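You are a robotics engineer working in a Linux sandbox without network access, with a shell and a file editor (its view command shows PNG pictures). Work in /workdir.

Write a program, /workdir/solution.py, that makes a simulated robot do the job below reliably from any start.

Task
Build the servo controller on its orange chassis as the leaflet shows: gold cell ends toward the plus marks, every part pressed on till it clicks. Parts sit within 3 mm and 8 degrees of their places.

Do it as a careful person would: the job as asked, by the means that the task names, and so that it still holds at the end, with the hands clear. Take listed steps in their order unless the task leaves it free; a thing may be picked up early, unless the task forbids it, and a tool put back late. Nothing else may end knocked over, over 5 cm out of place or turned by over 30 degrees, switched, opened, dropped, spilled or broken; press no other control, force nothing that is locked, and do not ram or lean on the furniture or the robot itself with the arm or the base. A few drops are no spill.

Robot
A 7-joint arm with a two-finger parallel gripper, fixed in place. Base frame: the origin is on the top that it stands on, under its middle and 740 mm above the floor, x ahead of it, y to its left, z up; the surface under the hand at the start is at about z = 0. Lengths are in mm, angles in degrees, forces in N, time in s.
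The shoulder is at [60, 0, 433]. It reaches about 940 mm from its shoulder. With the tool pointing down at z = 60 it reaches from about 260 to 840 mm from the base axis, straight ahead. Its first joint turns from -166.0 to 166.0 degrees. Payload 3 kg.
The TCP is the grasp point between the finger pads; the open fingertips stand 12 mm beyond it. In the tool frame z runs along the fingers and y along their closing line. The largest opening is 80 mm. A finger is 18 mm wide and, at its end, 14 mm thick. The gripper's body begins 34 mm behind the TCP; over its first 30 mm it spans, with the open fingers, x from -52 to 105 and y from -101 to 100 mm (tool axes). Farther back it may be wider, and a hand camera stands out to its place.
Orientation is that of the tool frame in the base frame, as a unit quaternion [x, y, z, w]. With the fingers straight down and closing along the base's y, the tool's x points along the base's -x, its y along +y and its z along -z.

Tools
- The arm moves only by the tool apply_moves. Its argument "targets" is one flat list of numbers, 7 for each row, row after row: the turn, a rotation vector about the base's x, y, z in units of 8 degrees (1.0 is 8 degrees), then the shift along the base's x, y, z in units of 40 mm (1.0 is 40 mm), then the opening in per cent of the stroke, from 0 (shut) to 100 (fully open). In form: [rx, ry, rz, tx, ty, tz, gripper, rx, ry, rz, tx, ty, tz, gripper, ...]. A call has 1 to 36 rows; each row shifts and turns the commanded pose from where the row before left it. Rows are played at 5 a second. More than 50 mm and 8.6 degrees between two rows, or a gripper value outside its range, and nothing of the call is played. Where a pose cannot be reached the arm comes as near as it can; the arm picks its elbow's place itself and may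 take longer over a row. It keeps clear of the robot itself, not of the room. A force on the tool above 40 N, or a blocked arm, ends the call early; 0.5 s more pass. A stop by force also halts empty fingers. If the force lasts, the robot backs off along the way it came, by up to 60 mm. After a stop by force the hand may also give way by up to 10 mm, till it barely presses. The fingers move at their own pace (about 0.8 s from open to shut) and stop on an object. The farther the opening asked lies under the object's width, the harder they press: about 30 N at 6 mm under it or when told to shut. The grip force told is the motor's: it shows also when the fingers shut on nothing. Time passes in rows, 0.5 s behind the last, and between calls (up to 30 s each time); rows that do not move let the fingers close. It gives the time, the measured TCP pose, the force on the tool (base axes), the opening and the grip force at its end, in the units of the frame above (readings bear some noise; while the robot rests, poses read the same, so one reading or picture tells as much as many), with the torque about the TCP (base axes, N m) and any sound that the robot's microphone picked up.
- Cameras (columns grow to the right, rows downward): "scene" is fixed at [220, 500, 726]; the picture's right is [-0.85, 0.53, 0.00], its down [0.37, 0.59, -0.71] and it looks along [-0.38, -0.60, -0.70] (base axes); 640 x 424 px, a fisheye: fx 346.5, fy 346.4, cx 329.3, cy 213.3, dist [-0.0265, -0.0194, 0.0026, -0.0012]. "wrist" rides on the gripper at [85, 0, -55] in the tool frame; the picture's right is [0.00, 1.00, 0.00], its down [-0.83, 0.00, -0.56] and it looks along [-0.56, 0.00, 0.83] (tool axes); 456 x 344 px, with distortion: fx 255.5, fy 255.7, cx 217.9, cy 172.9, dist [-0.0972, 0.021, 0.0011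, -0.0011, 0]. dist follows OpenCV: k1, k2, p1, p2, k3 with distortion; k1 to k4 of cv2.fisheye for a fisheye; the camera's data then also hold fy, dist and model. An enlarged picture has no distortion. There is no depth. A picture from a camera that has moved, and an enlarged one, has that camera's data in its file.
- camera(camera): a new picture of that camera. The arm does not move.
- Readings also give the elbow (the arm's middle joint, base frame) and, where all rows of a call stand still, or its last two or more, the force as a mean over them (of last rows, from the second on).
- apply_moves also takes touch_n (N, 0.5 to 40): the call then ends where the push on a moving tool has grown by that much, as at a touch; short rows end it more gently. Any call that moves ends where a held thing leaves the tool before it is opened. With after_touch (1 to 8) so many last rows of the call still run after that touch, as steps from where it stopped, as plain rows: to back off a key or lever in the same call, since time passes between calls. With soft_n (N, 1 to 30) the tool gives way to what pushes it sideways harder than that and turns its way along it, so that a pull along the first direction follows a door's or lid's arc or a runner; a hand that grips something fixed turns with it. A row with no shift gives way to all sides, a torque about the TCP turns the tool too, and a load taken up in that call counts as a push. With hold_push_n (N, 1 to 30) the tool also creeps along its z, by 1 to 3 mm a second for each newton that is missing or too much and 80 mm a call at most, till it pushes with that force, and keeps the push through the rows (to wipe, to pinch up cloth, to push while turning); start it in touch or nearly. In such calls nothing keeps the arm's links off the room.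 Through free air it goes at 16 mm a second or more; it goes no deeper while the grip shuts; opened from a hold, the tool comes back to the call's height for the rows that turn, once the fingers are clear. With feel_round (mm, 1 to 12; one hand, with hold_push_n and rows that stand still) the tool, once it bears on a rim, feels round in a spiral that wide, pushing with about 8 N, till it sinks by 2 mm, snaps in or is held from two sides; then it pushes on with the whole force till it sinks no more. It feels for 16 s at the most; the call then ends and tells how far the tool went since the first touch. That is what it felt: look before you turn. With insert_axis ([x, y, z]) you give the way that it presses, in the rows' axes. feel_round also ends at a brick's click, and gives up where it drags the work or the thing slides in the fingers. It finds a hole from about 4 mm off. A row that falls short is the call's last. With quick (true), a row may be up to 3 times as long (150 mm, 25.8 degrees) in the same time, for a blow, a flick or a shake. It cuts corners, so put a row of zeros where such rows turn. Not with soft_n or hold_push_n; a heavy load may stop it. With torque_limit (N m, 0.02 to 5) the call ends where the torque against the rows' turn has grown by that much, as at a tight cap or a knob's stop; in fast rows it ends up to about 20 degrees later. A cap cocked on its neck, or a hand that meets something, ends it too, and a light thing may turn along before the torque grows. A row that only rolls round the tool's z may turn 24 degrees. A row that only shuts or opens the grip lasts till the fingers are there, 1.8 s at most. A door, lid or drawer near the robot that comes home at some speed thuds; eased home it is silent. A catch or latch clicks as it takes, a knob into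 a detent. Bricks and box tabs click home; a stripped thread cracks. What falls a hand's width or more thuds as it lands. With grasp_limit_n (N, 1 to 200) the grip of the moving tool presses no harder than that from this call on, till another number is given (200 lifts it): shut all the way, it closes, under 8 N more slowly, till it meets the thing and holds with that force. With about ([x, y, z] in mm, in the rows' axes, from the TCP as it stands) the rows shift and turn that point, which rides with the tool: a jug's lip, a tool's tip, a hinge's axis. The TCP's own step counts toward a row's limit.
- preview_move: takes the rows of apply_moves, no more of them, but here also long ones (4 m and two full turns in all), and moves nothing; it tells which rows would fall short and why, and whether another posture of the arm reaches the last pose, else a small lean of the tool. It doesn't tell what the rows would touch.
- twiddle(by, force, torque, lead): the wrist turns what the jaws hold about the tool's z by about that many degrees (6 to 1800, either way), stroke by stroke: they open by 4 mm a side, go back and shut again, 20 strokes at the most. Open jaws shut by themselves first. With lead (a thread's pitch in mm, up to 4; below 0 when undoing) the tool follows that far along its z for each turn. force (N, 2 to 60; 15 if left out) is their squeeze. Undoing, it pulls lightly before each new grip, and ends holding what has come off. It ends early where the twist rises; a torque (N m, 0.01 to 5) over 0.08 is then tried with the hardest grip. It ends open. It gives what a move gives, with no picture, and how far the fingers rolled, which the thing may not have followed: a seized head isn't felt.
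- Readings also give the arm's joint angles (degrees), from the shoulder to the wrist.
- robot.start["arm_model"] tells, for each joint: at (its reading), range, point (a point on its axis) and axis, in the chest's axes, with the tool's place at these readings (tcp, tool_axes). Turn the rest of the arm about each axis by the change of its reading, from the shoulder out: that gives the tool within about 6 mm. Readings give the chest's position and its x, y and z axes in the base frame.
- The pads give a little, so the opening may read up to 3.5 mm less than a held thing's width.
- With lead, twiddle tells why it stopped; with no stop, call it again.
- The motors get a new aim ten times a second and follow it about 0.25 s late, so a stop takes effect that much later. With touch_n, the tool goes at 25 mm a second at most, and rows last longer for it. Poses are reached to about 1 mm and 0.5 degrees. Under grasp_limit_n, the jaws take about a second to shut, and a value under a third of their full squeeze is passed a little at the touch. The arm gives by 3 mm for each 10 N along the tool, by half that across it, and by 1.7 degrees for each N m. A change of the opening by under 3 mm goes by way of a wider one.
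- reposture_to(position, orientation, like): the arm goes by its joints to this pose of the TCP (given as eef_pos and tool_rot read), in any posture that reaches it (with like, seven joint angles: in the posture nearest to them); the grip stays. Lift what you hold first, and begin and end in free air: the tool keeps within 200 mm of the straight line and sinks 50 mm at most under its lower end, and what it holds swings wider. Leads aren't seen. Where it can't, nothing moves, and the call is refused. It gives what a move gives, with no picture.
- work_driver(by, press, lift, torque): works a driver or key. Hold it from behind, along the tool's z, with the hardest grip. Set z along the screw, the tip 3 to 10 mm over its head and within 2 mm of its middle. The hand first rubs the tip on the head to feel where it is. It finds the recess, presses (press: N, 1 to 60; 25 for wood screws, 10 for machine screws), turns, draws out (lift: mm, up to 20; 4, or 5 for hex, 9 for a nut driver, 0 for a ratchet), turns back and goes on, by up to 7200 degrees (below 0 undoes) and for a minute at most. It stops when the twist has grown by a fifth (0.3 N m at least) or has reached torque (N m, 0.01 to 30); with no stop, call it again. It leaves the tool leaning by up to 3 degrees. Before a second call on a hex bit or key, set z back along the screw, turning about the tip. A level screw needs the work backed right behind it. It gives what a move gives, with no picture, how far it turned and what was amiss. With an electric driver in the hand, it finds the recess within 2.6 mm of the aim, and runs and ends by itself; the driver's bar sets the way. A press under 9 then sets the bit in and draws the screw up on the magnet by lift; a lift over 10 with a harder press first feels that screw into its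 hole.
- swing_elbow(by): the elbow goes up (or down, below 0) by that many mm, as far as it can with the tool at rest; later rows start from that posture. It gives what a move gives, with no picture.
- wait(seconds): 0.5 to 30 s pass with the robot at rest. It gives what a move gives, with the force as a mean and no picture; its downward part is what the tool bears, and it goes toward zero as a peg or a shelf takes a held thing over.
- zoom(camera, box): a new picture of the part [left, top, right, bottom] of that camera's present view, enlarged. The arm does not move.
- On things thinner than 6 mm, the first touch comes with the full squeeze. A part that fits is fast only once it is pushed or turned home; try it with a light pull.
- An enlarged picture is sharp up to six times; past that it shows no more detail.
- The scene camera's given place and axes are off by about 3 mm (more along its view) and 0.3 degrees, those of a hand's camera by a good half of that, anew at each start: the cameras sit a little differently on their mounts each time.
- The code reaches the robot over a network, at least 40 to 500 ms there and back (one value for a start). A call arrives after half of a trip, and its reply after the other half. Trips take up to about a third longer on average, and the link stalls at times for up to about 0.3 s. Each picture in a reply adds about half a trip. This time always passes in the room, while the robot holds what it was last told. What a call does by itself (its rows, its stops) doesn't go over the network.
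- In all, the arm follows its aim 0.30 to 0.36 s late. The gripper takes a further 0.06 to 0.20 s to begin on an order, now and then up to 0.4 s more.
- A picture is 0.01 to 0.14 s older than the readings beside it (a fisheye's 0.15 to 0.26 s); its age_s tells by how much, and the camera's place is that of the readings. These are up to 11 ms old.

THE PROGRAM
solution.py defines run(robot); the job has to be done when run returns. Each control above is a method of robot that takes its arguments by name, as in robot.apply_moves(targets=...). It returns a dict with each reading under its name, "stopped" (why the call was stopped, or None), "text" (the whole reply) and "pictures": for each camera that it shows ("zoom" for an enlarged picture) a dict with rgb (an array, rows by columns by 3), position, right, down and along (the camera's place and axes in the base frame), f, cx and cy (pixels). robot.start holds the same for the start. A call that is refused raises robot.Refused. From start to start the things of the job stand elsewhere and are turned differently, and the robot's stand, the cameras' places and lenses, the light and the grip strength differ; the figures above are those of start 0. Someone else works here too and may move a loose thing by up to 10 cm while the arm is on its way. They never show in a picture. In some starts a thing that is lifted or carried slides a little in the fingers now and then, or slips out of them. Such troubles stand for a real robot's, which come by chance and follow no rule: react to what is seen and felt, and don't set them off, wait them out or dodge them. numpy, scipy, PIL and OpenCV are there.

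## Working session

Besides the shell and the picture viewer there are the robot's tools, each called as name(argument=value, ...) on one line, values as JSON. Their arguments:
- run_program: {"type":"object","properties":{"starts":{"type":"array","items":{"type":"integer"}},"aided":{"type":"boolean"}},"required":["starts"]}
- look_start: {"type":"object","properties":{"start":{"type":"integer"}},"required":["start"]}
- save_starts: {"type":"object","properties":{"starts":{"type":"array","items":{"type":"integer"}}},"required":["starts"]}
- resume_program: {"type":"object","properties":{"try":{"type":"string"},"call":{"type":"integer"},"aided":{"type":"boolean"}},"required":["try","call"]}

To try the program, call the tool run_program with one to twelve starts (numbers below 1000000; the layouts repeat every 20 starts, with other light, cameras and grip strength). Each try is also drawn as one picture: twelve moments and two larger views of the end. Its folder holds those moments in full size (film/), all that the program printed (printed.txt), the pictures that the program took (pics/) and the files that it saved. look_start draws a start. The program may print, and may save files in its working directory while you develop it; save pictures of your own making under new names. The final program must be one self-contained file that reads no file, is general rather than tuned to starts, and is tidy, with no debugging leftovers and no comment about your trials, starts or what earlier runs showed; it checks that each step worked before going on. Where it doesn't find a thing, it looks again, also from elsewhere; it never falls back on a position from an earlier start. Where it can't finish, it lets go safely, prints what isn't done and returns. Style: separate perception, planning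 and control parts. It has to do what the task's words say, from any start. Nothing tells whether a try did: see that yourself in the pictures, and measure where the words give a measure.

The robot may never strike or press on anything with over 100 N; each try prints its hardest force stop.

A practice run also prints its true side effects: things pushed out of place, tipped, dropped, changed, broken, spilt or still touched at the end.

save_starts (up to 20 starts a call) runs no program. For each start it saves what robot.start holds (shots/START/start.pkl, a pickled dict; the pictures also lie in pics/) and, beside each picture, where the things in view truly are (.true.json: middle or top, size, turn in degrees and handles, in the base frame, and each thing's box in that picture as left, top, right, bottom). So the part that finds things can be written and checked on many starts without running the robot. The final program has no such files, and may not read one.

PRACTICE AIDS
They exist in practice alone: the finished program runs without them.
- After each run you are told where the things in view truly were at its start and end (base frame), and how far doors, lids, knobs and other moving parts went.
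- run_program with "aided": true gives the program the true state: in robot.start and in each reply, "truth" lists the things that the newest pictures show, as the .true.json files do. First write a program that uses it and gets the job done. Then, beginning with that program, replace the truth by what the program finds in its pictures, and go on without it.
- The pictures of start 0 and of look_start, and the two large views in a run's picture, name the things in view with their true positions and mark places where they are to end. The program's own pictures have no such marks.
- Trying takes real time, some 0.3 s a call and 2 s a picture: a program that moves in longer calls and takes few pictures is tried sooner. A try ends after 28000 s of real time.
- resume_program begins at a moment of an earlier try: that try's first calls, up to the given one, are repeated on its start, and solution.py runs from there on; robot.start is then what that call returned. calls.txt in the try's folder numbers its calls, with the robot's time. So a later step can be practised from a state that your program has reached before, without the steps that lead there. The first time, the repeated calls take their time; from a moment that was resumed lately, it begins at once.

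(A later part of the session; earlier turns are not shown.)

```bash
cd /workdir; cat src/b_kit.py; cat src/e_plan.py
```

```text
PLATE_TOP, BOARD_TOP, HOOD_TOP, REST_TOP, SOLE, FOOT = 23.0, 9.2, 40.0, 4.0, 0.8, 6.3
BOARD_Y, SHAFT_X = 24.0, 67.0
HOLDER_X, HOLDER_Y, HOLDER_TOP, CELL_BED = 52.0, -32.0, 39.5, 26.5
PLUS_X, PLUS_Y = 26.0, -50.0
SOCKETS = {'display module': (-60, 24, 28.4), 'driver module': (-29, 19, 30.4), 'relay': (-3, 17, 21.2),
           'fuse': (19, 11.6, 21.2), 'terminal block': (41.3, 14.6, 23.8)}
ALONG_X = pose((0, 0, 9), pitch=90)


def holder(x):
    return ([block(x + s * 34.8, HOLDER_Y, 2.4, 20, PLATE_TOP, HOLDER_TOP, DARK, True) for s in (1, -1)]
            + [block(x + s * 22, HOLDER_Y + t * 11.1, 5.5, 2.5, PLATE_TOP, 36.4, DARK, True)
               for s in (1, -1) for t in (1, -1)]
            + [block(x, HOLDER_Y, 67, 12, PLATE_TOP, CELL_BED, DARK)])


CHASSIS = Shape(ORANGE, 360, 5, [
    block(0, -3.6, 240, 155, 0, 18.4, GREY), block(0, 0, 204, 124, 20, PLATE_TOP, ORANGE),
    *holder(-HOLDER_X), *holder(HOLDER_X), rod(0, HOLDER_Y, 17.5, PLATE_TOP, 28.3, DARK | ORANGE, True)])
BOARD = Shape(GREEN, 360, 4, [
    block(0, 0, 159.8, 55.4, SOLE, 8.5, GREY), block(0, 0, 158.7, 54.6, 8.5, BOARD_TOP, GREEN),
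    block(SHAFT_X, 0, 12, 12, BOARD_TOP, 18.4, GREY), rod(SHAFT_X, 0, 6, 18.4, 51, GREY | WOOD | GREEN, True),
    *[wall for x, length, width in SOCKETS.values() for wall in socket(x, length, width, BOARD_TOP, 15)]],
    handle=slice(2))
DISPLAY = Shape(DARK, 180, 2, [
    block(0, 0, 20, 23.7, SOLE, FOOT, DARK), block(0, 0, 25.6, 29.6, FOOT, 8, BLUE | DARK, True),
    block(0, 0, 25, 27.8, 8, 16.6, GREY | WOOD), block(0, 0, 22.3, 24.3, 17.2, 17.3, DARK)])
DRIVER = Shape(RED, 180, 2, [
    block(0, 0, 15, 25.8, SOLE, FOOT, DARK), block(0, 0, 19.7, 32, FOOT, 7.6, RED),
    *[block(0, s * 13.6, 10, 2.6, 7.6, 9.8, DARK, True) for s in (1, -1)],
    block(0, 0, 12.6, 22, 7.6, 20.8, GREY | WOOD)])
RELAY = Shape(BLUE, 180, 1.5, [block(0, 0, 13, 17, SOLE, FOOT, DARK), block(0, 0, 15, 19, FOOT, 21.7, BLUE)])
FUSE = Shape(YELLOW, 180, 1.5, [block(0, 0, 7.2, 17, SOLE, FOOT, DARK), block(0, 0, 9, 19.6, FOOT, 19.7, YELLOW)])
TERMINAL = Shape(LIME, 180, 1.5, [
    block(0, 0, 10.6, 19.6, SOLE, FOOT, DARK), block(0, 0, 12.4, 21.8, FOOT, 19.7, LIME),
    *[rod(0, y, 3.2, 19.9, 20, GREY | GREEN, True) for y in (-7.5, -2.5, 2.5, 7.5)]])
BUZZER = Shape(DARK, 0, 1.5, [
    rod(0, 0, 11.3, SOLE, FOOT, DARK), rod(0, 0, 15.9, FOOT, 18.4, DARK), rod(0, 0, 2.8, 18.7, 18.8, GREY, True)])
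KNOB = Shape(DARK, 0, 1.5, [rod(0, 0, 17.6, 0, 15.9, DARK), rod(0, 0, 13.3, 17, 17.1, LIGHT | WOOD)])
CELL = Shape(PURPLE, 360, 2, [
    rod(0, 0, 18, -31.8, 20.6, PURPLE, frame=ALONG_X), rod(0, 0, 18, 20.6, 31.6, YELLOW | ORANGE, frame=ALONG_X)])
HOOD = Shape(ORANGE, 360, 5, [
    block(0, 0, 204, 124, 0, HOOD_TOP, ORANGE), block(0, -5, 53, 14, HOOD_TOP, 58, ORANGE, True),
    block(-13, 25, 130, 38, HOOD_TOP, 40.1, ~0), block(0, -41.8, 76, 12.6, HOOD_TOP, 40.1, GREY),
    rod(SHAFT_X, BOARD_Y, 9.2, HOOD_TOP, 40.1, ~0, True)], handle=slice(1, 2))
CELL_REST = Shape(GREY, 180, 4, [
    block(0, 0, 56, 84, 0, REST_TOP, GREY | PURPLE),
    *[block(x, y, 6, 2.5, REST_TOP, 13.5, GREY | PURPLE, True) for x in (-22, 22) for y in (-35, -13, 13, 35)]])

# The leaflet's frame lies in the middle of its front edge; the sheet leans back from there.
LEAFLET_WIDTH = 420.0
LEAFLET = Boxes.spanning((-216, 216, -5, 95, 0, 300)).at(pose(roll=-27))


@dataclass(eq=False)
class Part:
    """A part of the kit.

    It is held with the fingertips at its tip, or aside from there along its x axis, closing along its y axis turned by
    across. On its way in it meets less than the drag, in N. It is let go at the drop above its seat and then pressed
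    on at one of its tops. Its place is where it lies now, or None while that is not known.
    """
    name: str
    shape: Shape
    seat: np.ndarray = None
    tip: tuple = None
    width: float = None
    tops: list = None
    drag: float = 2.4
    drop: float = 2.5
    across: float = 0.0
    asides: tuple = (0,)
    place: np.ndarray = None
    last_seen: np.ndarray = None
    fitted: bool = False


def kit():
    """The parts, in the leaflet's order."""
    def module(name, shape, tip, width):
        seat = pose((SOCKETS[name][0], BOARD_Y, PLATE_TOP + 10))
        return Part(name, shape, seat, (0, 0, tip), width, [(0, 0, shape.size[2])])

    def cell(name, x):
        seat = pose((x, HOLDER_Y, CELL_BED + 1.5))
        return Part(name, CELL, seat, (0.6, 0, 8.5), 65, [(0, 0, 18)], drag=7, drop=6.5, across=90)

    return [Part('main board', BOARD, pose((0, BOARD_Y, PLATE_TOP)), (0, 0, 2), 56,
                 [(8, 23, BOARD_TOP), (SHAFT_X, 0, 51)], drag=5, asides=(0, 14, -14, 45, -45, 54, -54)),
            module('display module', DISPLAY, 9, 28), module('driver module', DRIVER, 11, 22),
            module('relay', RELAY, 8, 19), module('fuse', FUSE, 8, 20), module('terminal block', TERMINAL, 8, 22),
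            Part('buzzer', BUZZER, pose((0, HOLDER_Y, PLATE_TOP)), (0, 0, 7.1), 16, [(0, 0, 18.8)], drag=5, drop=4.7),
            cell('first cell', -HOLDER_X), cell('second cell', HOLDER_X),
            Part('hood', HOOD, pose((0, 0, PLATE_TOP)), (0, -5, 42.5), 14, [(0, -5, 58)], drag=5),
            Part('knob', KNOB, pose((SHAFT_X, BOARD_Y, 65)), (0, 0, 4), 18, [(0, 0, 17.1)], drop=6.5)]


# ======================================================================================
# Planning: where to look from, how to take a part, and where to put it
# ======================================================================================

HOVER = 75.0
RELEASE = 5.0
TOPPLE = 26.0
RISES = (0, 1.5, 4, 6.5, 9.4)
LEANS = (0, 5, -5, 10, -10, 20, -20, 30, -30)


@dataclass
class Stroke:
    """Tool poses on a straight run down to the last one, the opening to come with, and the posture to begin in."""
    poses: np.ndarray
    opening: float
    cost: float
    target: np.ndarray = None
    posture: np.ndarray = None


def cheapest(strokes, room, near, load=Boxes(), wanted=5):
    """The strokes that the arm can make, the best first; near is the posture that it comes from."""
    found = []
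    for stroke in sorted(strokes, key=lambda stroke: stroke.cost):
        q, ease = stroke_postures(stroke.poses, HAND_BODY + fingers(stroke.opening) + load, room)
        if len(q):
            costs = stroke.cost + 0.12 * joint_distance(q, near) + 50 * (1 - ease)
            found.append(Stroke(stroke.poses, stroke.opening, costs.min(), stroke.target, q[costs.argmin()]))
        if len(found) == wanted:
            break
    return sorted(found, key=lambda stroke: stroke.cost)


def tightness(body_room, finger_room):
    return 1.5 * np.maximum(12 - body_room, 0) + 4 * np.maximum(3 - finger_room, 0)


def body_room(poses, room):
    """How much further than it must the hand's body is from everything, at each pose."""
    return np.minimum(HAND_BODY.gap(poses, PEDESTAL, 20) - 5, HAND_BODY.gap(poses, room + BENCH, 20) - 3)


def clear_stroke(poses, opening, width, room, cost, target=None, snug=1.2):
    """A list with the stroke if the hand has room for it, dearer where that is tight; else an empty list."""
    poses, claws = np.array(poses), fingers(opening, width)
    spare = min(body_room(poses, room).min(), claws.gap(poses, PEDESTAL, 20).min() - 6)
    if spare < 0 or (finger_room := claws.gap(poses, room, 10).min() - snug) < 0:
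        return []
    too_close = (HAND_BODY + claws).gap(poses[0], PEDESTAL, 20)[0] < 12
    return [] if too_close else [Stroke(poses, opening, cost + tightness(spare, finger_room), target)]


def run_in(T, plumb=1.0):
    """The poses by which the tool comes down to T: along its own axis, and at the last plumb, in this share."""
    above = pose(np.multiply.outer(12 * plumb, UP)) @ T @ pose(np.multiply.outer(12 * (plumb - 1), UP))
    return np.array([above @ pose(-back * UP) for back in (HOVER - 12, 40, 20, 0)] + [T])


def aimed_at(target, distance, yaw, pitch):
    """The tool pose that has the target in the middle of the camera's picture."""
    T = downward((0, 0, 0), yaw, pitch)
    camera = T @ TOOL_TO_CAMERA
    return shifted(T, *(target - distance * camera[:3, 2] - camera[:3, 3]))


def plan_look(options, target, room, near):
    """The best ones of the (cost, tool pose) options from which the target can be seen."""
    hand, now = HAND_BODY + fingers(80), link_frames(near)[0, 7]
    gaps = hand.gap(np.array([T for _, T in options]), room + PEDESTAL + BENCH, 40)
    strokes = [Stroke(T[None], 80, cost + 0.05 * norm(turn_between(now, T))) for (cost, T), gap in zip(options, gaps)
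               if gap > 25 and not OWN_BODY.hide(target, (T @ TOOL_TO_CAMERA)[:3, 3], -8)[0]]
    return cheapest(strokes, room, near)


def alike_turns(shape):
    """The turns about its upright axis that leave a shape as it was."""
    return [pose(yaw=yaw) for yaw in np.arange(0, 360, shape.period or 22.5)]


def nearest_alike(shape, T, wanted):
    """Of the poses in which the shape looks as it does at T, the one that is turned least from the wanted one."""
    return min((T @ turn for turn in alike_turns(shape)), key=lambda alike: norm(turn_between(alike, wanted)))


def grasp_at(tip, yaw, pitch):
    """The tool pose whose fingertips reach down to the tip, when it leans by the pitch about its closing line."""
    return downward(tip + np.multiply.outer(9 * abs(np.sin(np.radians(pitch))), UP), yaw, pitch) @ pose(-FINGERTIP * UP)


def squeezed(shape, place, tools):
    """The poses of a shape once the pads have shut on it with the tool at these poses, and how far that turns it."""
    line, middle = tools[..., :3, 1], carry(place, shape.handle_middle)
    local = line @ place[:3, :3]
    if shape.axis is None:
        face = local * (abs(local) == abs(local).max(-1, keepdims=True))
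    else:
        end = np.multiply.outer(local @ shape.axis, shape.axis)
        face = np.where(norm(end, axis=-1, keepdims=True) > 0.7, end, local - end)
    about = np.cross(unit(face) @ place[:3, :3].T, line)
    turn = np.degrees(np.arcsin(np.minimum(norm(about, axis=-1, keepdims=True), 1)))
    centred = middle + line * dot(tools[..., :3, 3] - middle, line)[..., None]
    return twist(np.concatenate([centred, turn * unit(about)], -1)) @ pose(-middle) @ place, turn[..., 0]


def grasps(part):
    """(cost, tool pose in the part's frame) for its own grip, leant and raised as far as it holds; the best first."""
    flips, options = (0, 180) if part.shape.period == 360 else (0,), []
    for aside, rise, flip, pitch in itertools.product(part.asides, RISES, flips, LEANS):
        G = grasp_at(np.add(part.tip, (aside, 0, rise)), part.across + flip, pitch)
        bite = part.shape.handle[:, 2].max() - carry(G, FINGERTIP * UP)[2]
        if bite > 3.4 and (gap := HAND_BODY.gap(G, part.shape.boxes)[0]) > 6:
            options.append((abs(pitch) + abs(aside) + 4 * rise + max(20 - gap, 0) + 5 * max(6 - bite, 0), G))
    return sorted(options, key=lambda option: option[0])


def openings(width):
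    return [(0, min(width + 15, 80)), (8, width + 8)]


def plan_seating(part, grasp, drop, bench, near):
    """Strokes that take a part, held by this grasp, straight down to the drop above its seat."""
    room, strokes = bench.room(part, fine=True), []
    for turn in alike_turns(part.shape):
        seat = bench.chassis @ part.seat @ turn
        poses = [shifted(seat @ grasp, z=z) for z in (HOVER, 50, 25, drop)]
        strokes += clear_stroke(poses, part.width + RELEASE, part.width, room, 0, seat, snug=0.2)
    return cheapest(strokes, bench.room(part), near, part.shape.bounds.at(inv(grasp)), 3)


def plan_press(part, bench, near):
    """Strokes that bring the shut fingertips straight down on the first of a part's tops that they can get to."""
    room, now = bench.room(part, fine=True) + part.shape.boxes.at(shifted(part.place, z=-1.5)), link_frames(near)[0, 7]
    for top in part.tops:
        strokes = []
        for yaw, pitch in itertools.product(range(0, 360, 45), (0, 10, -10, 20, -20)):
            T = part.place @ grasp_at(carry(pose(top, yaw), (-9 * np.sign(pitch), 0, 0)), yaw, pitch)
            cost = 2 * abs(pitch) + 0.1 * norm(turn_between(now, T))
            strokes += clear_stroke([shifted(T, z=z) for z in (HOVER - 15, 30, 0)], 0, 0, room, cost, snug=0.2)
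        if strokes := cheapest(strokes, bench.room(), near, wanted=3):
            return strokes
    return []


class Hole:
    """Where the way into a seat may lie, as chances on a grid round the place where it was thought to be."""
    OFFSETS = np.stack(np.meshgrid(*[np.arange(-4, 4.1, 0.2)] * 2), -1)

    def __init__(self):
        squares = dot(self.OFFSETS, self.OFFSETS)
        self.chances = np.exp(-squares / (2 * 0.5 ** 2)) + 0.06 * np.exp(-squares / (2 * 1.3 ** 2))

    def missed(self, offset, push):
        """The part stood on the rim at this offset. A sideways push from the rim's edge points to the way in."""
        self.chances *= 1 - 0.85 * np.exp(-(norm(self.OFFSETS - offset, axis=-1) / 0.7) ** 4)
        self.chances *= 1.2 + np.tanh(dot(self.OFFSETS - offset, unit(push)) * max(norm(push) - 0.8, 0))

    def likeliest(self):
        return self.OFFSETS.reshape(-1, 2)[cv2.GaussianBlur(self.chances, (0, 0), 2).argmax()]


def seating_grasps(part, bench, near):
    """(cost, tool pose in the part's frame) for the best grasps by which the part can be taken to its seat."""
    found = []
    for cost, G in grasps(part):
        found += [(cost + seating.cost, G) for seating in plan_seating(part, G, part.drop - 0.8, bench, near)[:1]]
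        if len(found) == 8:
            break
    return sorted(found, key=lambda option: option[0])


def off_bench(tools):
    return (HAND_BODY.lowest(tools) > 3.5) & (fingers(30).lowest(tools) > 1.8)


def righted(shape, rest, grasp):
    """The rest turned about the closing line toward upright, if the bench leaves the hand room; else as it is."""
    turns = np.arange(-90, 91, 3)
    rests = shape.lowered(rest @ grasp @ pose(pitch=turns) @ inv(grasp))
    useful = off_bench(rests @ grasp) & ((tilt(rests) < TOPPLE) | (abs(turns) >= 75))
    return min([rest, *rests[useful]], key=lambda T: round(tilt(T) / 2))


def turning_grasps(shape, place):
    """(cost, tool pose in the part's frame) for grasps by which a fallen part can be turned toward upright."""
    rest, options = shape.lowered(place), []
    middle = carry(rest, shape.handle_middle)
    for quarter in range(0, 360, 90 if shape.period or tilt(rest) < 150 else 30):
        along = rest @ pose(yaw=quarter + 90)
        for pitch in (-33, -28, 40, 46, 51) if abs(along[2, 0]) < 0.2 else ():
            yaw, found = heading(along) - 90, []
            for back, height in itertools.product(range(-14, 15, 2), (2.2, 4, 7, 11)):
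                tool = grasp_at(carry(pose((*middle[:2], height), yaw), (back, 0, 0)), yaw, pitch)
                G = inv(rest) @ tool
                if off_bench(tool)[0] and (bite := -PADS.gap(G, shape.core, 10)[0]) > 0:
                    gain = tilt(rest) - tilt(righted(shape, rest, G))
                    if gain > 20:
                        found.append((2 * (min(tilt(rest), 90) - gain) + 6 * max(7 - bite, 0) + 0.3 * abs(back), G))
            options += sorted(found, key=lambda option: option[0])[:2]
    return sorted(options, key=lambda option: option[0])


def next_grasps(part, place, bench, near):
    """The grasps that get a part on from this place: to its seat if it is upright, else toward upright."""
    return seating_grasps(part, bench, near) if tilt(place) < TOPPLE else turning_grasps(part.shape, place)


def plan_pick(part, place, grips, bench, near):
    """Strokes that take the part from this place by one of the grips; the camera had better see it."""
    room, found, upright = bench.room(part, fine=True), [], tilt(place) < TOPPLE
    for cost, G in grips:
        if found and found[0].cost < cost + 10:
            break
        width, strokes = part.width if upright else np.ptp(part.shape.handle @ G[:3, 1]), []
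        for tool in (place @ turn @ G for turn in (alike_turns(part.shape) if upright else [pose()])):
            hidden = room.hide(carry(place, part.shape.middle), (tool @ TOOL_TO_CAMERA)[:3, 3])[0]
            for extra, opening in openings(width):
                strokes += clear_stroke(run_in(tool), opening, width, room, cost + extra + 30 * hidden)
        found = sorted(found + cheapest(strokes, room, near), key=lambda stroke: stroke.cost)
    return found


def rate_grasps(shape, place, room, knobs):
    """Runs, openings, widths and costs for rows of (yaw, pitch, shift back, shift aside, height, play, plumb)."""
    yaw, pitch, back, aside, height, play, plumb = knobs.T
    handle, middle = carry(place, shape.handle), carry(place, shape.handle_middle)
    tips = pose((*middle[:2], handle[:, 2].min()), yaw) @ pose(np.c_[back, aside, height])
    runs = run_in(grasp_at(tips[:, :3, 3], yaw, pitch), plumb)
    tools, line, (held, turn) = runs[-1], runs[-1, :, :3, 1], squeezed(shape, place, runs[-1])
    opening = 2 * abs(line @ handle.T - dot(line, tools[:, :3, 3])[:, None]).max(1) + play
    width = np.ptp(np.einsum('ni,nij->nj', line, held[:, :3, :3]) @ shape.handle.T, axis=1)
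    pads = [T @ pose(yaw=side) @ pose(np.outer(span / 2, (0, 1, 0))) for side in (0, 180)
            for T, span in ((runs[-2], opening), (tools, opening), (tools, (opening + width) / 2), (tools, width))]
    finger_room = finger(0, 0).gap(pads, room + shape.beside_handle.at(place), 6).reshape(8, -1).min(0) - 1.3
    spare = body_room(runs[-3:], room + shape.boxes.at(place)).reshape(3, -1).min(0) - 0.1
    free = (shape.core.gap(runs[-3:] @ inv(tools) @ held, room, 5).reshape(3, -1).min(0)
            - min(shape.core.gap(place, room, 5)[0] - 2.5 * (tilt(place) > 3), 1.5))
    bite = -PADS.gap(inv(held) @ tools, shape.core, 10)
    faults = np.maximum(-np.array([finger_room, spare, free, bite, 80 - opening]), 0).sum(0)
    cost = (0.5 * abs(pitch) + turn * shape.size.max() / 16 + 0.5 * abs(back) + 2.5 * abs(aside) + 0.1 * width
            + 0.5 * height + 6 * np.maximum(5 - bite, 0) + 15 - play + 5 * (1 - plumb) + tightness(spare, finger_room))
    return runs.swapaxes(0, 1), opening, width, cost + 1000 * (faults > 0) + 100 * faults


def rough_picks(part, room, near):
    """Strokes that take the part as it lies by any grasp.

    In each sector of yaw and pitch a random walk seeks the best grasp. If none is good, the best third of the walks
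    go on, three times each.
    """
    shape, reach, nearby = part.shape, part.shape.core.halves.max() + 8, room.around(part.place[:3, 3], 260)
    start = heading(part.place @ pose(pitch=90 * (abs(part.place[2, 0]) > 0.7)))
    knobs = np.array([(start + yaw, pitch, 0, 0, 4, 12, 1)
                      for yaw in range(0, 360, 15) for pitch in (-29, -14, 0, 14, 27, 38, 48)])
    sectors = knobs * (1, 1, 0, 0, 0, 0, 0)
    low, high = sectors + (-10, -9, -reach, -9, 2, 6, 0), sectors + (10, 9, reach, 9, 25, 15, 1)
    costs, picks = rate_grasps(shape, part.place, nearby, knobs)[3], []
    for widest, good_enough in ((0.4, 70), (0.2, 100), (0.1, 130), (0.06, 0)):
        for spread in np.geomspace(widest, widest / 6, 35):
            steps = CHANCE.normal(size=knobs.shape) * (CHANCE.random(knobs.shape) < 0.5)
            trial = np.clip(knobs + spread * (high - low) * steps, low, high)
            trial_costs = rate_grasps(shape, part.place, nearby, trial)[3]
            knobs, costs = np.where((trial_costs < costs)[:, None], trial, knobs), np.minimum(trial_costs, costs)
        strokes = [stroke for poses, opening, width, cost in zip(*rate_grasps(shape, part.place, nearby, knobs))
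                   if cost < 1000 for stroke in clear_stroke(poses, opening, width, room, cost)]
        picks = sorted(picks + cheapest(strokes, room, near), key=lambda stroke: stroke.cost)
        if picks and picks[0].cost < good_enough:
            break
        best = np.repeat(costs.argsort()[:len(costs) // 3], 3)
        knobs, low, high, costs = knobs[best], low[best], high[best], costs[best]
    return picks


def in_the_way(part, bench, near):
    """The loose part that most keeps the hand from this one, and the room that the hand needs."""
    others = [other for other in bench.parts if other is not part and not other.fitted and other.place is not None]
    for pick in rough_picks(part, bench.fixtures() + bench.assembly(fine=True), near)[:1] if others else []:
        swept = sum(((HAND_BODY + fingers(pick.opening)).at(T) for T in pick.poses), Boxes())
        return min(others, key=lambda other: other.shape.bounds.gap(other.place, swept)[0]), swept
    raise Trouble('there is no room to take it')


def free_spots(part, bench, around, keep_off):
    """Spots on the bare bench with room for the part and the fingers round it, the best first."""
    bare = bench.wood[::4, ::4]
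    spots = GRID[::4, ::4][bare]
    radius = norm(spots - (60, 0, 0), axis=1)
    room = bench.room(part) + OWN_BODY + keep_off
    spare = np.minimum(room.distance(spots + (0, 0, 5), 300) - part.shape.size.max() / 2 - 22,
                       room.distance(spots + (0, 0, 130), 300) - 95)
    edge = cv2.distanceTransform(bench.wood.astype(np.uint8), cv2.DIST_L2, 3)[::4, ::4][bare] * GRID_STEP
    cost = (0.3 * norm(spots - around, axis=1) + 0.5 * abs(radius - 390) + 2 * np.maximum(40 - spare, 0)
            + np.maximum(80 - edge, 0))
    chosen = []
    for spot in spots[cost.argsort()][(spare > 0)[cost.argsort()]]:
        if len(chosen) < 5 and all(norm(spot - other) > 70 for other in chosen):
            chosen.append(spot)
    return chosen


def plan_setting_down(part, grasp, rest, spot, bench, near):
    """Strokes that set the held part down on the spot, resting as given and turned any way."""
    shape, room, strokes = part.shape, bench.room(part), []
    rest = shape.lowered(shifted(rest, *-carry(rest, shape.middle)))
    for place in pose(spot, np.arange(0, 360, 30)) @ rest:
        strokes += clear_stroke(run_in(place @ grasp), 80, 0, room, 0, shape.lowered(shape.levelled(place, TOPPLE)))
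    return cheapest(strokes, room, near, shape.bounds.at(inv(grasp)), 12)


def plan_parking(part, grasp, rest, bench, near, keep_off):
    """Strokes that set the held part on a free spot, righted if it can be, and whether it is easy to take there."""
    rest, fallback = righted(part.shape, rest, grasp), []
    grips = next_grasps(part, rest, bench, near)[:3]
    for spot in free_spots(part, bench, link_frames(near)[0, 7, :3, 3] * (1, 1, 0), keep_off):
        puts = plan_setting_down(part, grasp, rest, spot, bench, near)
        handy = (put for put in puts if plan_pick(part, put.target, grips, bench, put.posture))
        if good := list(itertools.islice(handy, 2)):
            return good, True
        fallback = fallback or puts
    return fallback, False


def plan_fetch(part, bench, near, keep_off):
    """Strokes that take the part with any grasp by which it can be set down where it is easy to take again."""
    picks = rough_picks(part, bench.room(part, fine=True), near)
    for pick in picks[:3]:
        held = squeezed(part.shape, part.place, pick.poses[-1])[0]
        if plan_parking(part, inv(held) @ pick.poses[-1], held, bench, pick.posture, keep_off)[1]:
            return [pick]
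    return picks
```

```bash
cd /workdir; cat dev/devlog.py; cat dev/exp1.py; cat dev/exp2.py; ls -la dev/exp*.py; ls runs | tail; cat src/c_world.py
```

```text
import json, time, sys
np.set_printoptions(suppress=True, precision=1, linewidth=200)
KEPT = [0]
def log(*a):
    with open('log.txt', 'a') as f: builtins.print(f'[{KEPT[0]}]', *a, file=f)
import builtins
def print(*a):
    log('PRINT', *a); builtins.print(*a, flush=True)
def clock():
    return round(time.process_time())
def keep(p, arm):
    KEPT[0] += 1
    n = f'p{KEPT[0]:03d}'
    cv2.imwrite(n + '.png', np.asarray(p['rgb'])[:, :, ::-1])
    json.dump({**{k: (x.tolist() if hasattr(x, 'tolist') else x) for k, x in p.items() if k != 'rgb'}, 'cast': arm.balance.cast.tolist(), 'opening': arm.width, 'tool': arm.wide.tool.tolist(), 'mount': arm.mount.tolist()}, open(n + '.json', 'w'))
def keep_map(B):
    import pickle
    pickle.dump({'wood': B.wood, 'chassis': B.chassis, 'places': [p.place for p in B.parts], **{k: (getattr(B, k).frames, getattr(B, k).halves) for k in ('walls', 'leaflet', 'cell_rest', 'strangers', 'scene_camera')}}, open('bench.pkl', 'wb'))
import pickle
W = [None]
class Watched:
    def __init__(self, robot, calls=0):
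        self.r, self.calls, self.truth = robot, calls, None
        self.start, self.Refused = robot.start, robot.Refused
        W[0] = self
    def __getattr__(self, name):
        def call(**k):
            reply = getattr(self.r, name)(**k)
            self.calls += 1
            if reply.get('truth') and name == 'camera': self.truth = reply['truth']
            return reply
        return call
def truth(part, T, axes=None):
    t = W[0].truth
    if not t: return ''
    t = t['things'] if isinstance(t, dict) else t
    name = {'hood': 'controller hood', 'first cell': 'lithium cell', 'second cell': 'lithium cell'}.get(part.name, part.name)
    c = carry(T, part.shape.middle)
    t = sorted([x for x in t if x['name'] == name], key=lambda x: norm(np.array(x['centre']) - c))
    if not t: return 'T?'
    d = np.array(t[0]['centre']) - c
    if axes is not None: d = d @ axes[:3, :3]
    per = part.shape.period or 1e-9
    return f"T{d} yaw {(t[0]['yaw'] - heading(T) + per / 2) % per - per / 2:.1f} tilt {t[0].get('tilt')}"
def plain(x):
    if isinstance(x, Boxes): return ('B', x.frames, x.halves)
    if isinstance(x, View): return ('V', {**vars(x), 'blurs': {}, 'screens': None})
    if isinstance(x, Part): return ('P', {k: v for k, v in vars(x).items() if k != 'shape'})
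    if isinstance(x, list): return ('L', [plain(i) for i in x])
    return ('X', x)
def unplain(x):
    if x[0] == 'B': return Boxes(x[1], x[2])
    if x[0] == 'V':
        v = View.__new__(View); v.__dict__.update(x[1]); v.screens = Boxes(); v.muted = ~(v.clear > 0); return v
    if x[0] == 'P':
        p = next(p for p in kit() if p.name == x[1]['name'])
        p.place, p.fitted = x[1]['place'], x[1]['fitted']
        p.seat[:3, :3] = x[1]['seat'][:3, :3]
        return p
    if x[0] == 'L': return [unplain(i) for i in x[1]]
    return x[1]
def checkpoint(part, arm, bench):
    log(f'== {part.name}  cpu {clock()} call {W[0].calls}')
    pickle.dump({'bench': {k: plain(v) for k, v in vars(bench).items()}, 'mount': arm.mount, 'aim': arm.aim, 'opening': arm.opening, 'clicks': arm.clicks, 'biases': arm.camera_biases, 'shades': arm.balance.counts, 'kept': KEPT[0]},
                open(f'c{W[0].calls}.pkl', 'wb'))
RESUME = None
def resumed(robot, arm, bench):
    if RESUME is None: return arm, bench
    folder, call = RESUME
    d = pickle.load(open(f'/workdir/runs/{folder}/c{call}.pkl', 'rb'))
    robot.calls = call
    for v in d['bench']['views'][1]: arm.balance.learn(v[1]['rgb'])
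    arm.mount, arm.opening = d['mount'], d['opening']; KEPT[0] = d['kept']; arm.camera_biases = d['biases']
    bench.__dict__.update({k: unplain(v) for k, v in d['bench'].items()})
    return arm, bench
def keep_inspection(part, spot, bench, n):
    pickle.dump({'bench': {k: plain(v) for k, v in vars(bench).items() if k != 'views'}, 'part': part.name, 'spot': spot, 'pics': [KEPT[0] - 2 * i for i in range(n)], 'truth': W[0].truth}, open(f'i{KEPT[0]}.pkl', 'wb'))
_fit_plain = Fitter.fit
def _fit_checked(self, part):
    if part.shape is HOOD:
        b = self.bench
        if self.scout.look_at(carry(b.chassis, (0, -10, 30)), 300, heading(self.arm.tool) + 180, 0, b.room()):
            v = self.arm.zoom(carry(b.chassis, CUBE * (100, 60, 5) + (0, 0, 35)))
            xy = np.stack(np.meshgrid(np.arange(-105, 105, .5), np.arange(62, -64, -.5), 36.), -1)[:, :, 0]
            cv2.imwrite('cells.png', v.lookup(v.rgb, v.project(carry(b.chassis, xy)))[..., ::-1])
            bad = [(p.name, truth(p, p.place)) for p in b.parts if p.fitted]
            log('CHECK', ' '.join(t.split(']')[0].replace('T[', '(') + ')' for n, t in bad))
    _fit_plain(self, part)
Fitter.fit = _fit_checked

RESUME = ('044_start84', 163)
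_note = Arm.note
def note2(self, reply):
    self.torque = np.array(reply.get('ft_torque', (0, 0, 0)), float)
    return _note(self, reply)
Arm.note = note2
TRIES = 3
def run(robot):
    robot = Watched(robot)
    arm = Arm(robot)
    bench = Bench(arm.tool[:2, 3], (0, 0, 0))
    arm, bench = resumed(robot, arm, bench)
    P = {p.name: p for p in bench.parts}
    board = P['main board']
    R = bench.chassis[:3, :3]
    scout = Scout(arm, bench); fitter = Fitter(arm, bench, scout)
    def zs():
        arm.look()
        return [t['centre'][2] for t in robot.truth if t['name'] in ('main board', 'knob', 'controller hood')]
    def side(direction):
        """push the shaft's top sideways"""
        d = R @ np.array(direction, float)
        yaw = heading(bench.chassis) + np.degrees(np.arctan2(direction[1], direction[0]))
        tip = carry(board.place, (SHAFT_X, 0, 48)) - d * (9 + 9 + 2.5)
        strokes = []
        for y in (yaw, yaw + 180):
            T = grasp_at(tip, y, 0)
            strokes += clear_stroke([shifted(T, z=z) for z in (60, 30, 0)], 0, 0, Boxes(), 0)
        arm.go(opening=0)
        st = arm.travel(cheapest(strokes, bench.room(), arm.posture), bench.room())
        arm.go(st.poses[-1], touch_n=4)
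        arm.clicks = arm.pops = 0
        out = []
        for i in range(25):
            arm.move(shifted(arm.aim, *d * 0.4), rests=2)
            out.append(f'{arm.force @ d:.1f}')
            if arm.pops or arm.force @ d < -5: break
        print('side', direction, ' '.join(out), 'pops', arm.pops)
        arm.go(st.poses[-1]); arm.go(st.poses[0])
        print(zs())
    def shaft(most, top):
        board.tops = [(SHAFT_X, 0, top)]
        st = arm.travel(plan_press(board, bench, arm.posture), bench.room())
        arm.clicks = arm.pops = 0
        arm.go(shifted(st.poses[-1], z=14), touch_n=4)
        arm.move(shifted(st.poses[-1], z=4), step=1, rests=2, touch_n=2)
        out = []
        for i in range(22):
            arm.move(shifted(arm.aim, z=-0.7), rests=2)
            out.append(f'{(arm.tool - st.poses[-1])[2, 3]:.1f}:{arm.force[2]:.1f}')
            if arm.clicks or arm.pops or arm.force[2] > most: break
        print('shaft', ' '.join(out), 'clicks', arm.clicks, 'pops', arm.pops)
        arm.go(st.poses[0])
        print(zs())
    def middle():
        board.tops = [(8, 23, BOARD_TOP)]
        arm.clicks = arm.pops = 0
        fitter.press(board)
        print('middle', arm.clicks, zs())
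    for n in ('relay', 'terminal block', 'hood', 'knob'): _fit_plain(fitter, P[n])
    print(zs())
    knob = P['knob']
    def pull(direction, F):
        d = R @ np.array(direction, float)
        knob.fitted = False
        grips = next_grasps(knob, knob.place, bench, arm.posture)
        picks = plan_pick(knob, knob.place, grips, bench, arm.posture)
        st = arm.travel(picks, bench.room())
        arm.go(st.poses[0], st.opening); arm.go(st.poses[-2]); arm.go(st.poses[-1], step=3)
        arm.clicks = arm.pops = 0
        arm.move(opening=0, rests=3, grasp_limit_n=6); arm.move(rests=3, grasp_limit_n=200)
        out = [f'pull {direction} {F} yaw {heading(inv(bench.chassis) @ arm.tool):.0f} |']
        for i in range(8):
            arm.move(shifted(arm.aim, *d), rests=2)
            out.append(f'{-arm.force @ d:.1f}' + '!' * arm.pops)
            if arm.pops or -arm.force @ d > F: break
        out.append('| up')
        z0 = arm.tool[2, 3]
        for i in range(5):
            if arm.pops: break
            arm.move(shifted(arm.aim, z=1), rests=2)
            out.append(f'{arm.tool[2, 3] - z0:.1f}:{arm.force[2]:.1f}/{-arm.force @ d:.1f}' + '!' * arm.pops + '^' * arm.clicks)
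        out.append('| back')
        arm.move(shifted(st.poses[-1], z=arm.aim[2, 3] - st.poses[-1][2, 3]), rests=2)
        for i in range(6):
            arm.move(shifted(arm.aim, z=2), rests=2)
            out.append(f'{arm.tool[2, 3] - z0:.1f}:{arm.force[2]:.1f}' + '!' * arm.pops + '^' * arm.clicks)
        print(' '.join(out))
        if arm.force[2] < -0.9:
            arm.move(st.poses[-1], step=2, touch_n=3); arm.move(opening=30, rests=2); arm.go(st.poses[0]); knob.fitted = True
            arm.clicks = 0; fitter.press(P['hood']); print('stuck; hood', arm.clicks, zs())
            return
        fitter.hold = Hold(knob, knob.place, inv(knob.place) @ st.poses[-1], arm.width)
        bench.note(knob, None)
        arm.go(st.poses[0])
        arm.pops = arm.clicks = 0
        fitter.park()
        shaft(12, 51)
        arm.clicks = 0; fitter.press(P['hood']); print('hood', arm.clicks)
        arm.pops = arm.clicks = 0
        _fit_plain(fitter, knob)
        print('refitted', zs())
    for d, e, F in (((0, 1, 0), (0, 1, 0), 4), ((0, -1, 0), (1, 0, 0), 7), ((0, 1, 0), (-1, 0, 0), 7), ((0, -1, 0), (0, -1, 0), 4)):
        side(d)
        pull(e, F)

RESUME = ('044_start84', 163)
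def run(robot):
    robot = Watched(robot)
    arm = Arm(robot)
    bench = Bench(arm.tool[:2, 3], (0, 0, 0))
    arm, bench = resumed(robot, arm, bench)
    P = {p.name: p for p in bench.parts}
    board, knob = P['main board'], P['knob']
    R = bench.chassis[:3, :3]
    scout = Scout(arm, bench); fitter = Fitter(arm, bench, scout)
    fitter.press(board); arm.clicks = 0
    if knob.place is None: scout.seek(knob)
    picks = plan_pick(knob, knob.place, next_grasps(knob, knob.place, bench, arm.posture), bench, arm.posture)
    fitter.take(knob, picks)
    hold = fitter.hold
    centred = hold.grasp @ pose((0, carry(inv(hold.grasp), knob.tip)[1], 0))
    strokes = plan_seating(knob, centred, 7, bench, arm.posture)
    st = arm.travel(strokes, bench.room(), hold.load)
    goal0 = st.target @ centred
    rng = np.random.default_rng(SEED)
    tally = {}
    for n in range(N):
        light = n % 2
        turn = rng.choice([0, 45, -45, 90]) if n > 1 else 0
        goal = st.target @ pose(yaw=turn) @ centred
        off = rng.uniform(-0.6, 0.6, 3)
        arm.move(shifted(goal, off[0], off[1], 13), rests=2, grasp_limit_n=LIGHT_N if light else 200)
        e1 = (arm.tool - arm.aim)[:3, 3]; arm.move(rests=3); log('DRIFT', e1, (arm.tool - arm.aim)[:3, 3])
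        arm.pops = arm.clicks = 0
        down = arm.ease_down(goal[2, 3] + 6.5 + off[2], 2.4)
        f, p1, w = arm.force @ R, arm.pops, arm.width
        p2 = p3 = 0
        if down and not p1:
            arm.move(opening=arm.width + 6, rests=2); p2 = arm.pops
            arm.go(shifted(goal, z=2), step=3, rests=2)
            arm.move(opening=0, rests=3, grasp_limit_n=3); p3 = arm.pops - p2
        arm.go(shifted(arm.aim, z=goal[2, 3] + 14 - arm.aim[2, 3]), step=5, rests=2)
        log('CYCLE', n, 'light' if light else 'full', turn, off, 'down', down, f, w, 'pops', p1, p2, p3, arm.pops, 'clicks', arm.clicks, arm.width)
        t = tally.setdefault(light, [0, 0, 0, 0]); t[0] += 1; t[1] += p1; t[2] += down and not p1; t[3] += p2
        if arm.width < 12: print('lost'); break
        if arm.pops:
            arm.clicks = 0
            above = shifted(goal, *(R @ (8 - SHAFT_X, 22, 0))[:2], 14)
            spot = st.target @ centred
            above[:3, :3] = (bench.chassis @ pose(yaw=90 if abs(((heading(inv(bench.chassis) @ goal) - 90) + 180) % 360 - 180) < 90 else -90) @ downward((0, 0, 0), 0, 0) @ pose(yaw=-heading(downward((0, 0, 0), 0, 0))))[:3, :3] if False else above[:3, :3]
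            arm.go(above); arm.move(shifted(above, z=-14 - 33 + 5), touch_n=2)
            arm.ease_down(arm.tool[2, 3] - 12, 7)
            log('MEND', arm.clicks, arm.force)
            arm.go(above)
        arm.move(rests=2, grasp_limit_n=200)
    print(tally)
SEED, N, LIGHT_N = 1, 36, 5
-rw-r--r-- 1 agent agent 4863 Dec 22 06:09 dev/exp1.py
-rw-r--r-- 1 agent agent 2796 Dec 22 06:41 dev/exp2.py
-rw-r--r-- 1 agent agent 1562 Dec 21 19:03 dev/exp3.py
-rw-r--r-- 1 agent agent 1713 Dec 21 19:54 dev/exp4.py
046_start75
047_start84
048_start84
049_start84
050_start84
051_start84
052_start84
053_start84
054_start84
055_start84


GRID_STEP = 6.0
GRID = np.stack(np.meshgrid(np.arange(-700, 1200, GRID_STEP), np.arange(-1000, 1000, GRID_STEP), 0.0), -1)[:, :, 0]
OWN_BODY = Boxes.spanning((-202, 147, -133, 217, 69, 100), (-112, 112, -112, 112, 0, 70),
                          (-30, 140, -100, 100, 100, 500))


def all_below(height):
    """The room over the bench up to this height, to keep the hand above things that are not known."""
    return Boxes.spanning((-900, 1200, -1200, 1200, 0, height))


class Bench:
    """What is known of the work place: the chassis, the parts, the leaflet, the walls and what else is there."""

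    def __init__(self, hand_at, scene_camera):
        self.parts, self.chassis, self.views = kit(), None, []
        self.sure_room = disc((60, 0), 330) + disc(hand_at, 160)
        self.scene_camera = Boxes([pose(scene_camera)], [(60, 60, 60)])
        self.leaflet = self.cell_rest = self.walls = self.strangers = self.vacated = Boxes()
        self.wood = np.zeros(GRID.shape[:2], bool)

    def assembly(self, but=None, fine=False):
        """The chassis and the parts fitted to it."""
        if self.chassis is None:
            return Boxes()
        fitted = [(p.shape.boxes if fine else p.shape.bounds).at(p.place)
                  for p in self.parts if p.fitted and p is not but]
        return sum(fitted, (CHASSIS.boxes if fine else CHASSIS.bounds).at(self.chassis))

    def loose(self, but=None, fine=False):
        return sum(((p.shape.boxes if fine else p.shape.bounds).at(p.place)
                    for p in self.parts if not p.fitted and p.place is not None and p is not but), Boxes())

    def fixtures(self):
        return self.walls + self.scene_camera + self.leaflet + self.cell_rest + self.strangers

    def room(self, but=None, fine=False):
        """All that the arm must keep off, but for one part."""
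        return self.fixtures() + self.assembly(but, fine) + self.loose(but, fine)

    def screens(self, part, spot):
        """The well-known things that may hide a part at this spot."""
        things = self.assembly(part, True) + self.loose(part, True) + self.cell_rest + PEDESTAL
        return things.around(spot, part.shape.size.max() + 70)

    def mute_known(self, view, shape):
        """Mute the pixels of a view whose colours are the shape's, but which the known things would have anyway."""
        things = [(CHASSIS, self.chassis)] + [(p.shape, p.place) for p in self.parts if p.place is not None]
        layers = [(solid.box().at(T), solid.colour) for known, T in things for solid in known.solids]
        layers += [(box, GREY) for box in self.cell_rest + OWN_BODY]
        layers.sort(key=lambda layer: -layer[0].lowest(pose(pitch=180))[0])
        floor = view.on_level(np.stack(np.meshgrid(range(0, view.width, 2), range(0, view.height, 2)), -1) + 0.5, 0)
        expected = np.full(floor.shape[:2], WOOD, np.uint16)
        for box, colour in layers + [(box, 0xFFFF) for box in self.leaflet + self.walls]:
            behind = box.hide(floor, view.camera[:3, 3]).reshape(expected.shape)
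            expected[behind] = (colour | RED * (colour == ORANGE)) & 0xFFFF
        expected = cv2.resize(expected, (view.width, view.height), interpolation=cv2.INTER_NEAREST)
        shown = np.where(view.classes & LIME, LIME, view.classes)
        view.muted |= ((shown & expected) > 0) & ((shown & shape.palette) > 0)

    def lead(self, part, newness, spot, eye):
        """How likely a new patch, seen from the eye before a spot on the bench, is this part, and where it lies."""
        way = np.linspace(eye, spot, 200)
        near = self.screens(part, spot).distance(way, 10) < 4
        spot = way[near.argmax()] if near.any() else spot
        doubt = norm(spot - SHOULDER) > 950 or (self.walls + self.leaflet).hide(spot, eye)[0]
        if part.last_seen is not None:
            doubt += 0.4 * self.strangers.hide(spot, eye)[0] + min(norm(spot[:2] - part.last_seen[:2, 3]) / 1000, 0.25)
        return newness - doubt, spot

    def in_seat(self, part):
        """Whether a part lies in its seat, or nearly."""
        seat = self.chassis @ part.seat
        error = inv(seat) @ nearest_alike(part.shape, part.place, seat)
        return (norm(error[:2, 3]) < 2.5 and abs(error[2, 3]) < 4 + part.drop / 2
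                and norm(turn_between(pose(), error)) < 15)

    def settled(self, shape, T):
        """T, moved onto the bench or the cell rest if the shape's lowest point is that near it."""
        on_rest = self.cell_rest.distance(carry(T, shape.middle) * (1, 1, 0) + (0, 0, REST_TOP / 2)) == 0
        floor = self.chassis[2, 3] + on_rest * REST_TOP
        return shifted(shape.lowered(T), z=floor) if abs(floor - carry(T, shape.corners)[:, 2].min()) < 4.5 else T

    def note(self, part, T):
        """The part lies at T now; None if it isn't known where."""
        if part.place is not None:
            self.vacated += part.shape.bounds.at(part.place)
            part.last_seen = part.place
        part.place = T

    def map_out(self):
        """Wall in the wood that was seen, and put boxes round the things on it that are not known."""
        known = OWN_BODY + self.leaflet + self.cell_rest + self.assembly() + self.loose() + self.vacated
        wood, strange = np.zeros((2, *GRID.shape[:2]), bool)
        for view in self.views:
            pixels = view.project(GRID)
            shown, wooden = view.shows(pixels), (view.lookup(view.classes, pixels) & WOOD) > 0
            wood |= shown & wooden
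            strange[shown & ~wooden] |= ~known.hide(GRID[shown & ~wooden], view.camera[:3, 3], 7)
        _, patches = cv2.connectedComponents(cv2.morphologyEx(wood.astype(np.uint8), cv2.MORPH_OPEN, np.ones((3, 3))))
        in_reach = np.bincount(patches[norm(GRID - (60, 0, 0), axis=-1) < 560])
        self.wood = np.isin(patches, [label for label in np.nonzero(in_reach > 150)[0] if label > 0])
        rim = cv2.convexHull(np.array([*GRID[self.wood][:, :2], *self.sure_room], np.float32))
        rim = cv2.approxPolyDP(rim, 12, True)[:, 0].astype(float)
        self.walls = Boxes()
        for a, b in zip(rim, np.roll(rim, -1, 0)):
            along = pose((*a, 0), np.degrees(np.arctan2(*(b - a)[::-1])))
            self.walls += Boxes.spanning((-100, norm(b - a) + 100, -400, 0, -100, 1500)).at(along)
        strange &= ~wood & (self.walls.distance(GRID, 30) > 15) & (norm(GRID - (60, 0, 0), axis=-1) < 900)
        self.strangers = self.boxes_round(cv2.morphologyEx(strange.astype(np.uint8), cv2.MORPH_OPEN, np.ones((2, 2))))

    def boxes_round(self, cells):
        """Boxes over these cells of the grid, as high as no wood was seen through them."""
        _, labels = cv2.connectedComponents(cells)
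        points, boxes = GRID[cells > 0], Boxes()
        heights = np.full(len(points), 280.0)
        for z, view in itertools.product(range(15, 280, 15), self.views):
            pixels = view.project(points + (0, 0, z))
            through = view.shows(pixels) & ((view.lookup(view.classes, pixels) & WOOD) > 0)
            heights[through] = np.minimum(heights[through], z)
        _, groups = np.unique(np.c_[labels[cells > 0], points[:, :2] // 100], axis=0, return_inverse=True)
        for group in np.unique(groups):
            (x, y), (length, width), yaw = cv2.minAreaRect(points[groups == group, :2].astype(np.float32))
            height = np.percentile(heights[groups == group], 90)
            boxes += Boxes([pose((x, y, height / 2), yaw)], [(length / 2 + 4, width / 2 + 4, height / 2)])
        return boxes

    def find_leaflet(self):
        """Look behind the chassis for the leaflet's front edge: wood before it and at both ends, and none behind."""
        along = np.linspace(-0.48, 0.48, 15) * LEAFLET_WIDTH
        wooden = [(x, -9) for x in along] + [(s * (LEAFLET_WIDTH / 2 + 12), y) for s in (1, -1) for y in (-9, 3, 9)]
        paper = [(x, y) for x in along for y in (9, 40)]
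        probes, wanted = np.array(wooden + paper), np.arange(len(wooden + paper)) < len(wooden)
        spots = np.array(list(itertools.product(range(-200, 200, 5), range(110, 400, 3))))
        yaws, scores = np.arange(-25, 25.1, 1.5), []
        for yaw in yaws:
            points = (spots[:, None] + probes @ pose(yaw=yaw)[:2, :2].T) @ self.chassis[:2, :2].T + self.chassis[:2, 3]
            cells = np.rint((points - GRID[0, 0, :2]) / GRID_STEP).astype(int)
            cells = np.clip(cells, 0, np.array(self.wood.shape[::-1]) - 1)
            right = self.wood[cells[..., 1], cells[..., 0]] == wanted
            scores.append((right[:, wanted].mean(1) + right[:, ~wanted].mean(1)) / 2)
        turn, spot = np.nonzero(np.array(scores) > max(np.max(scores) - 0.012, 0.8))
        if len(turn):
            self.leaflet = LEAFLET.at(self.chassis @ pose((*np.median(spots[spot], axis=0), 0), np.median(yaws[turn])))
```

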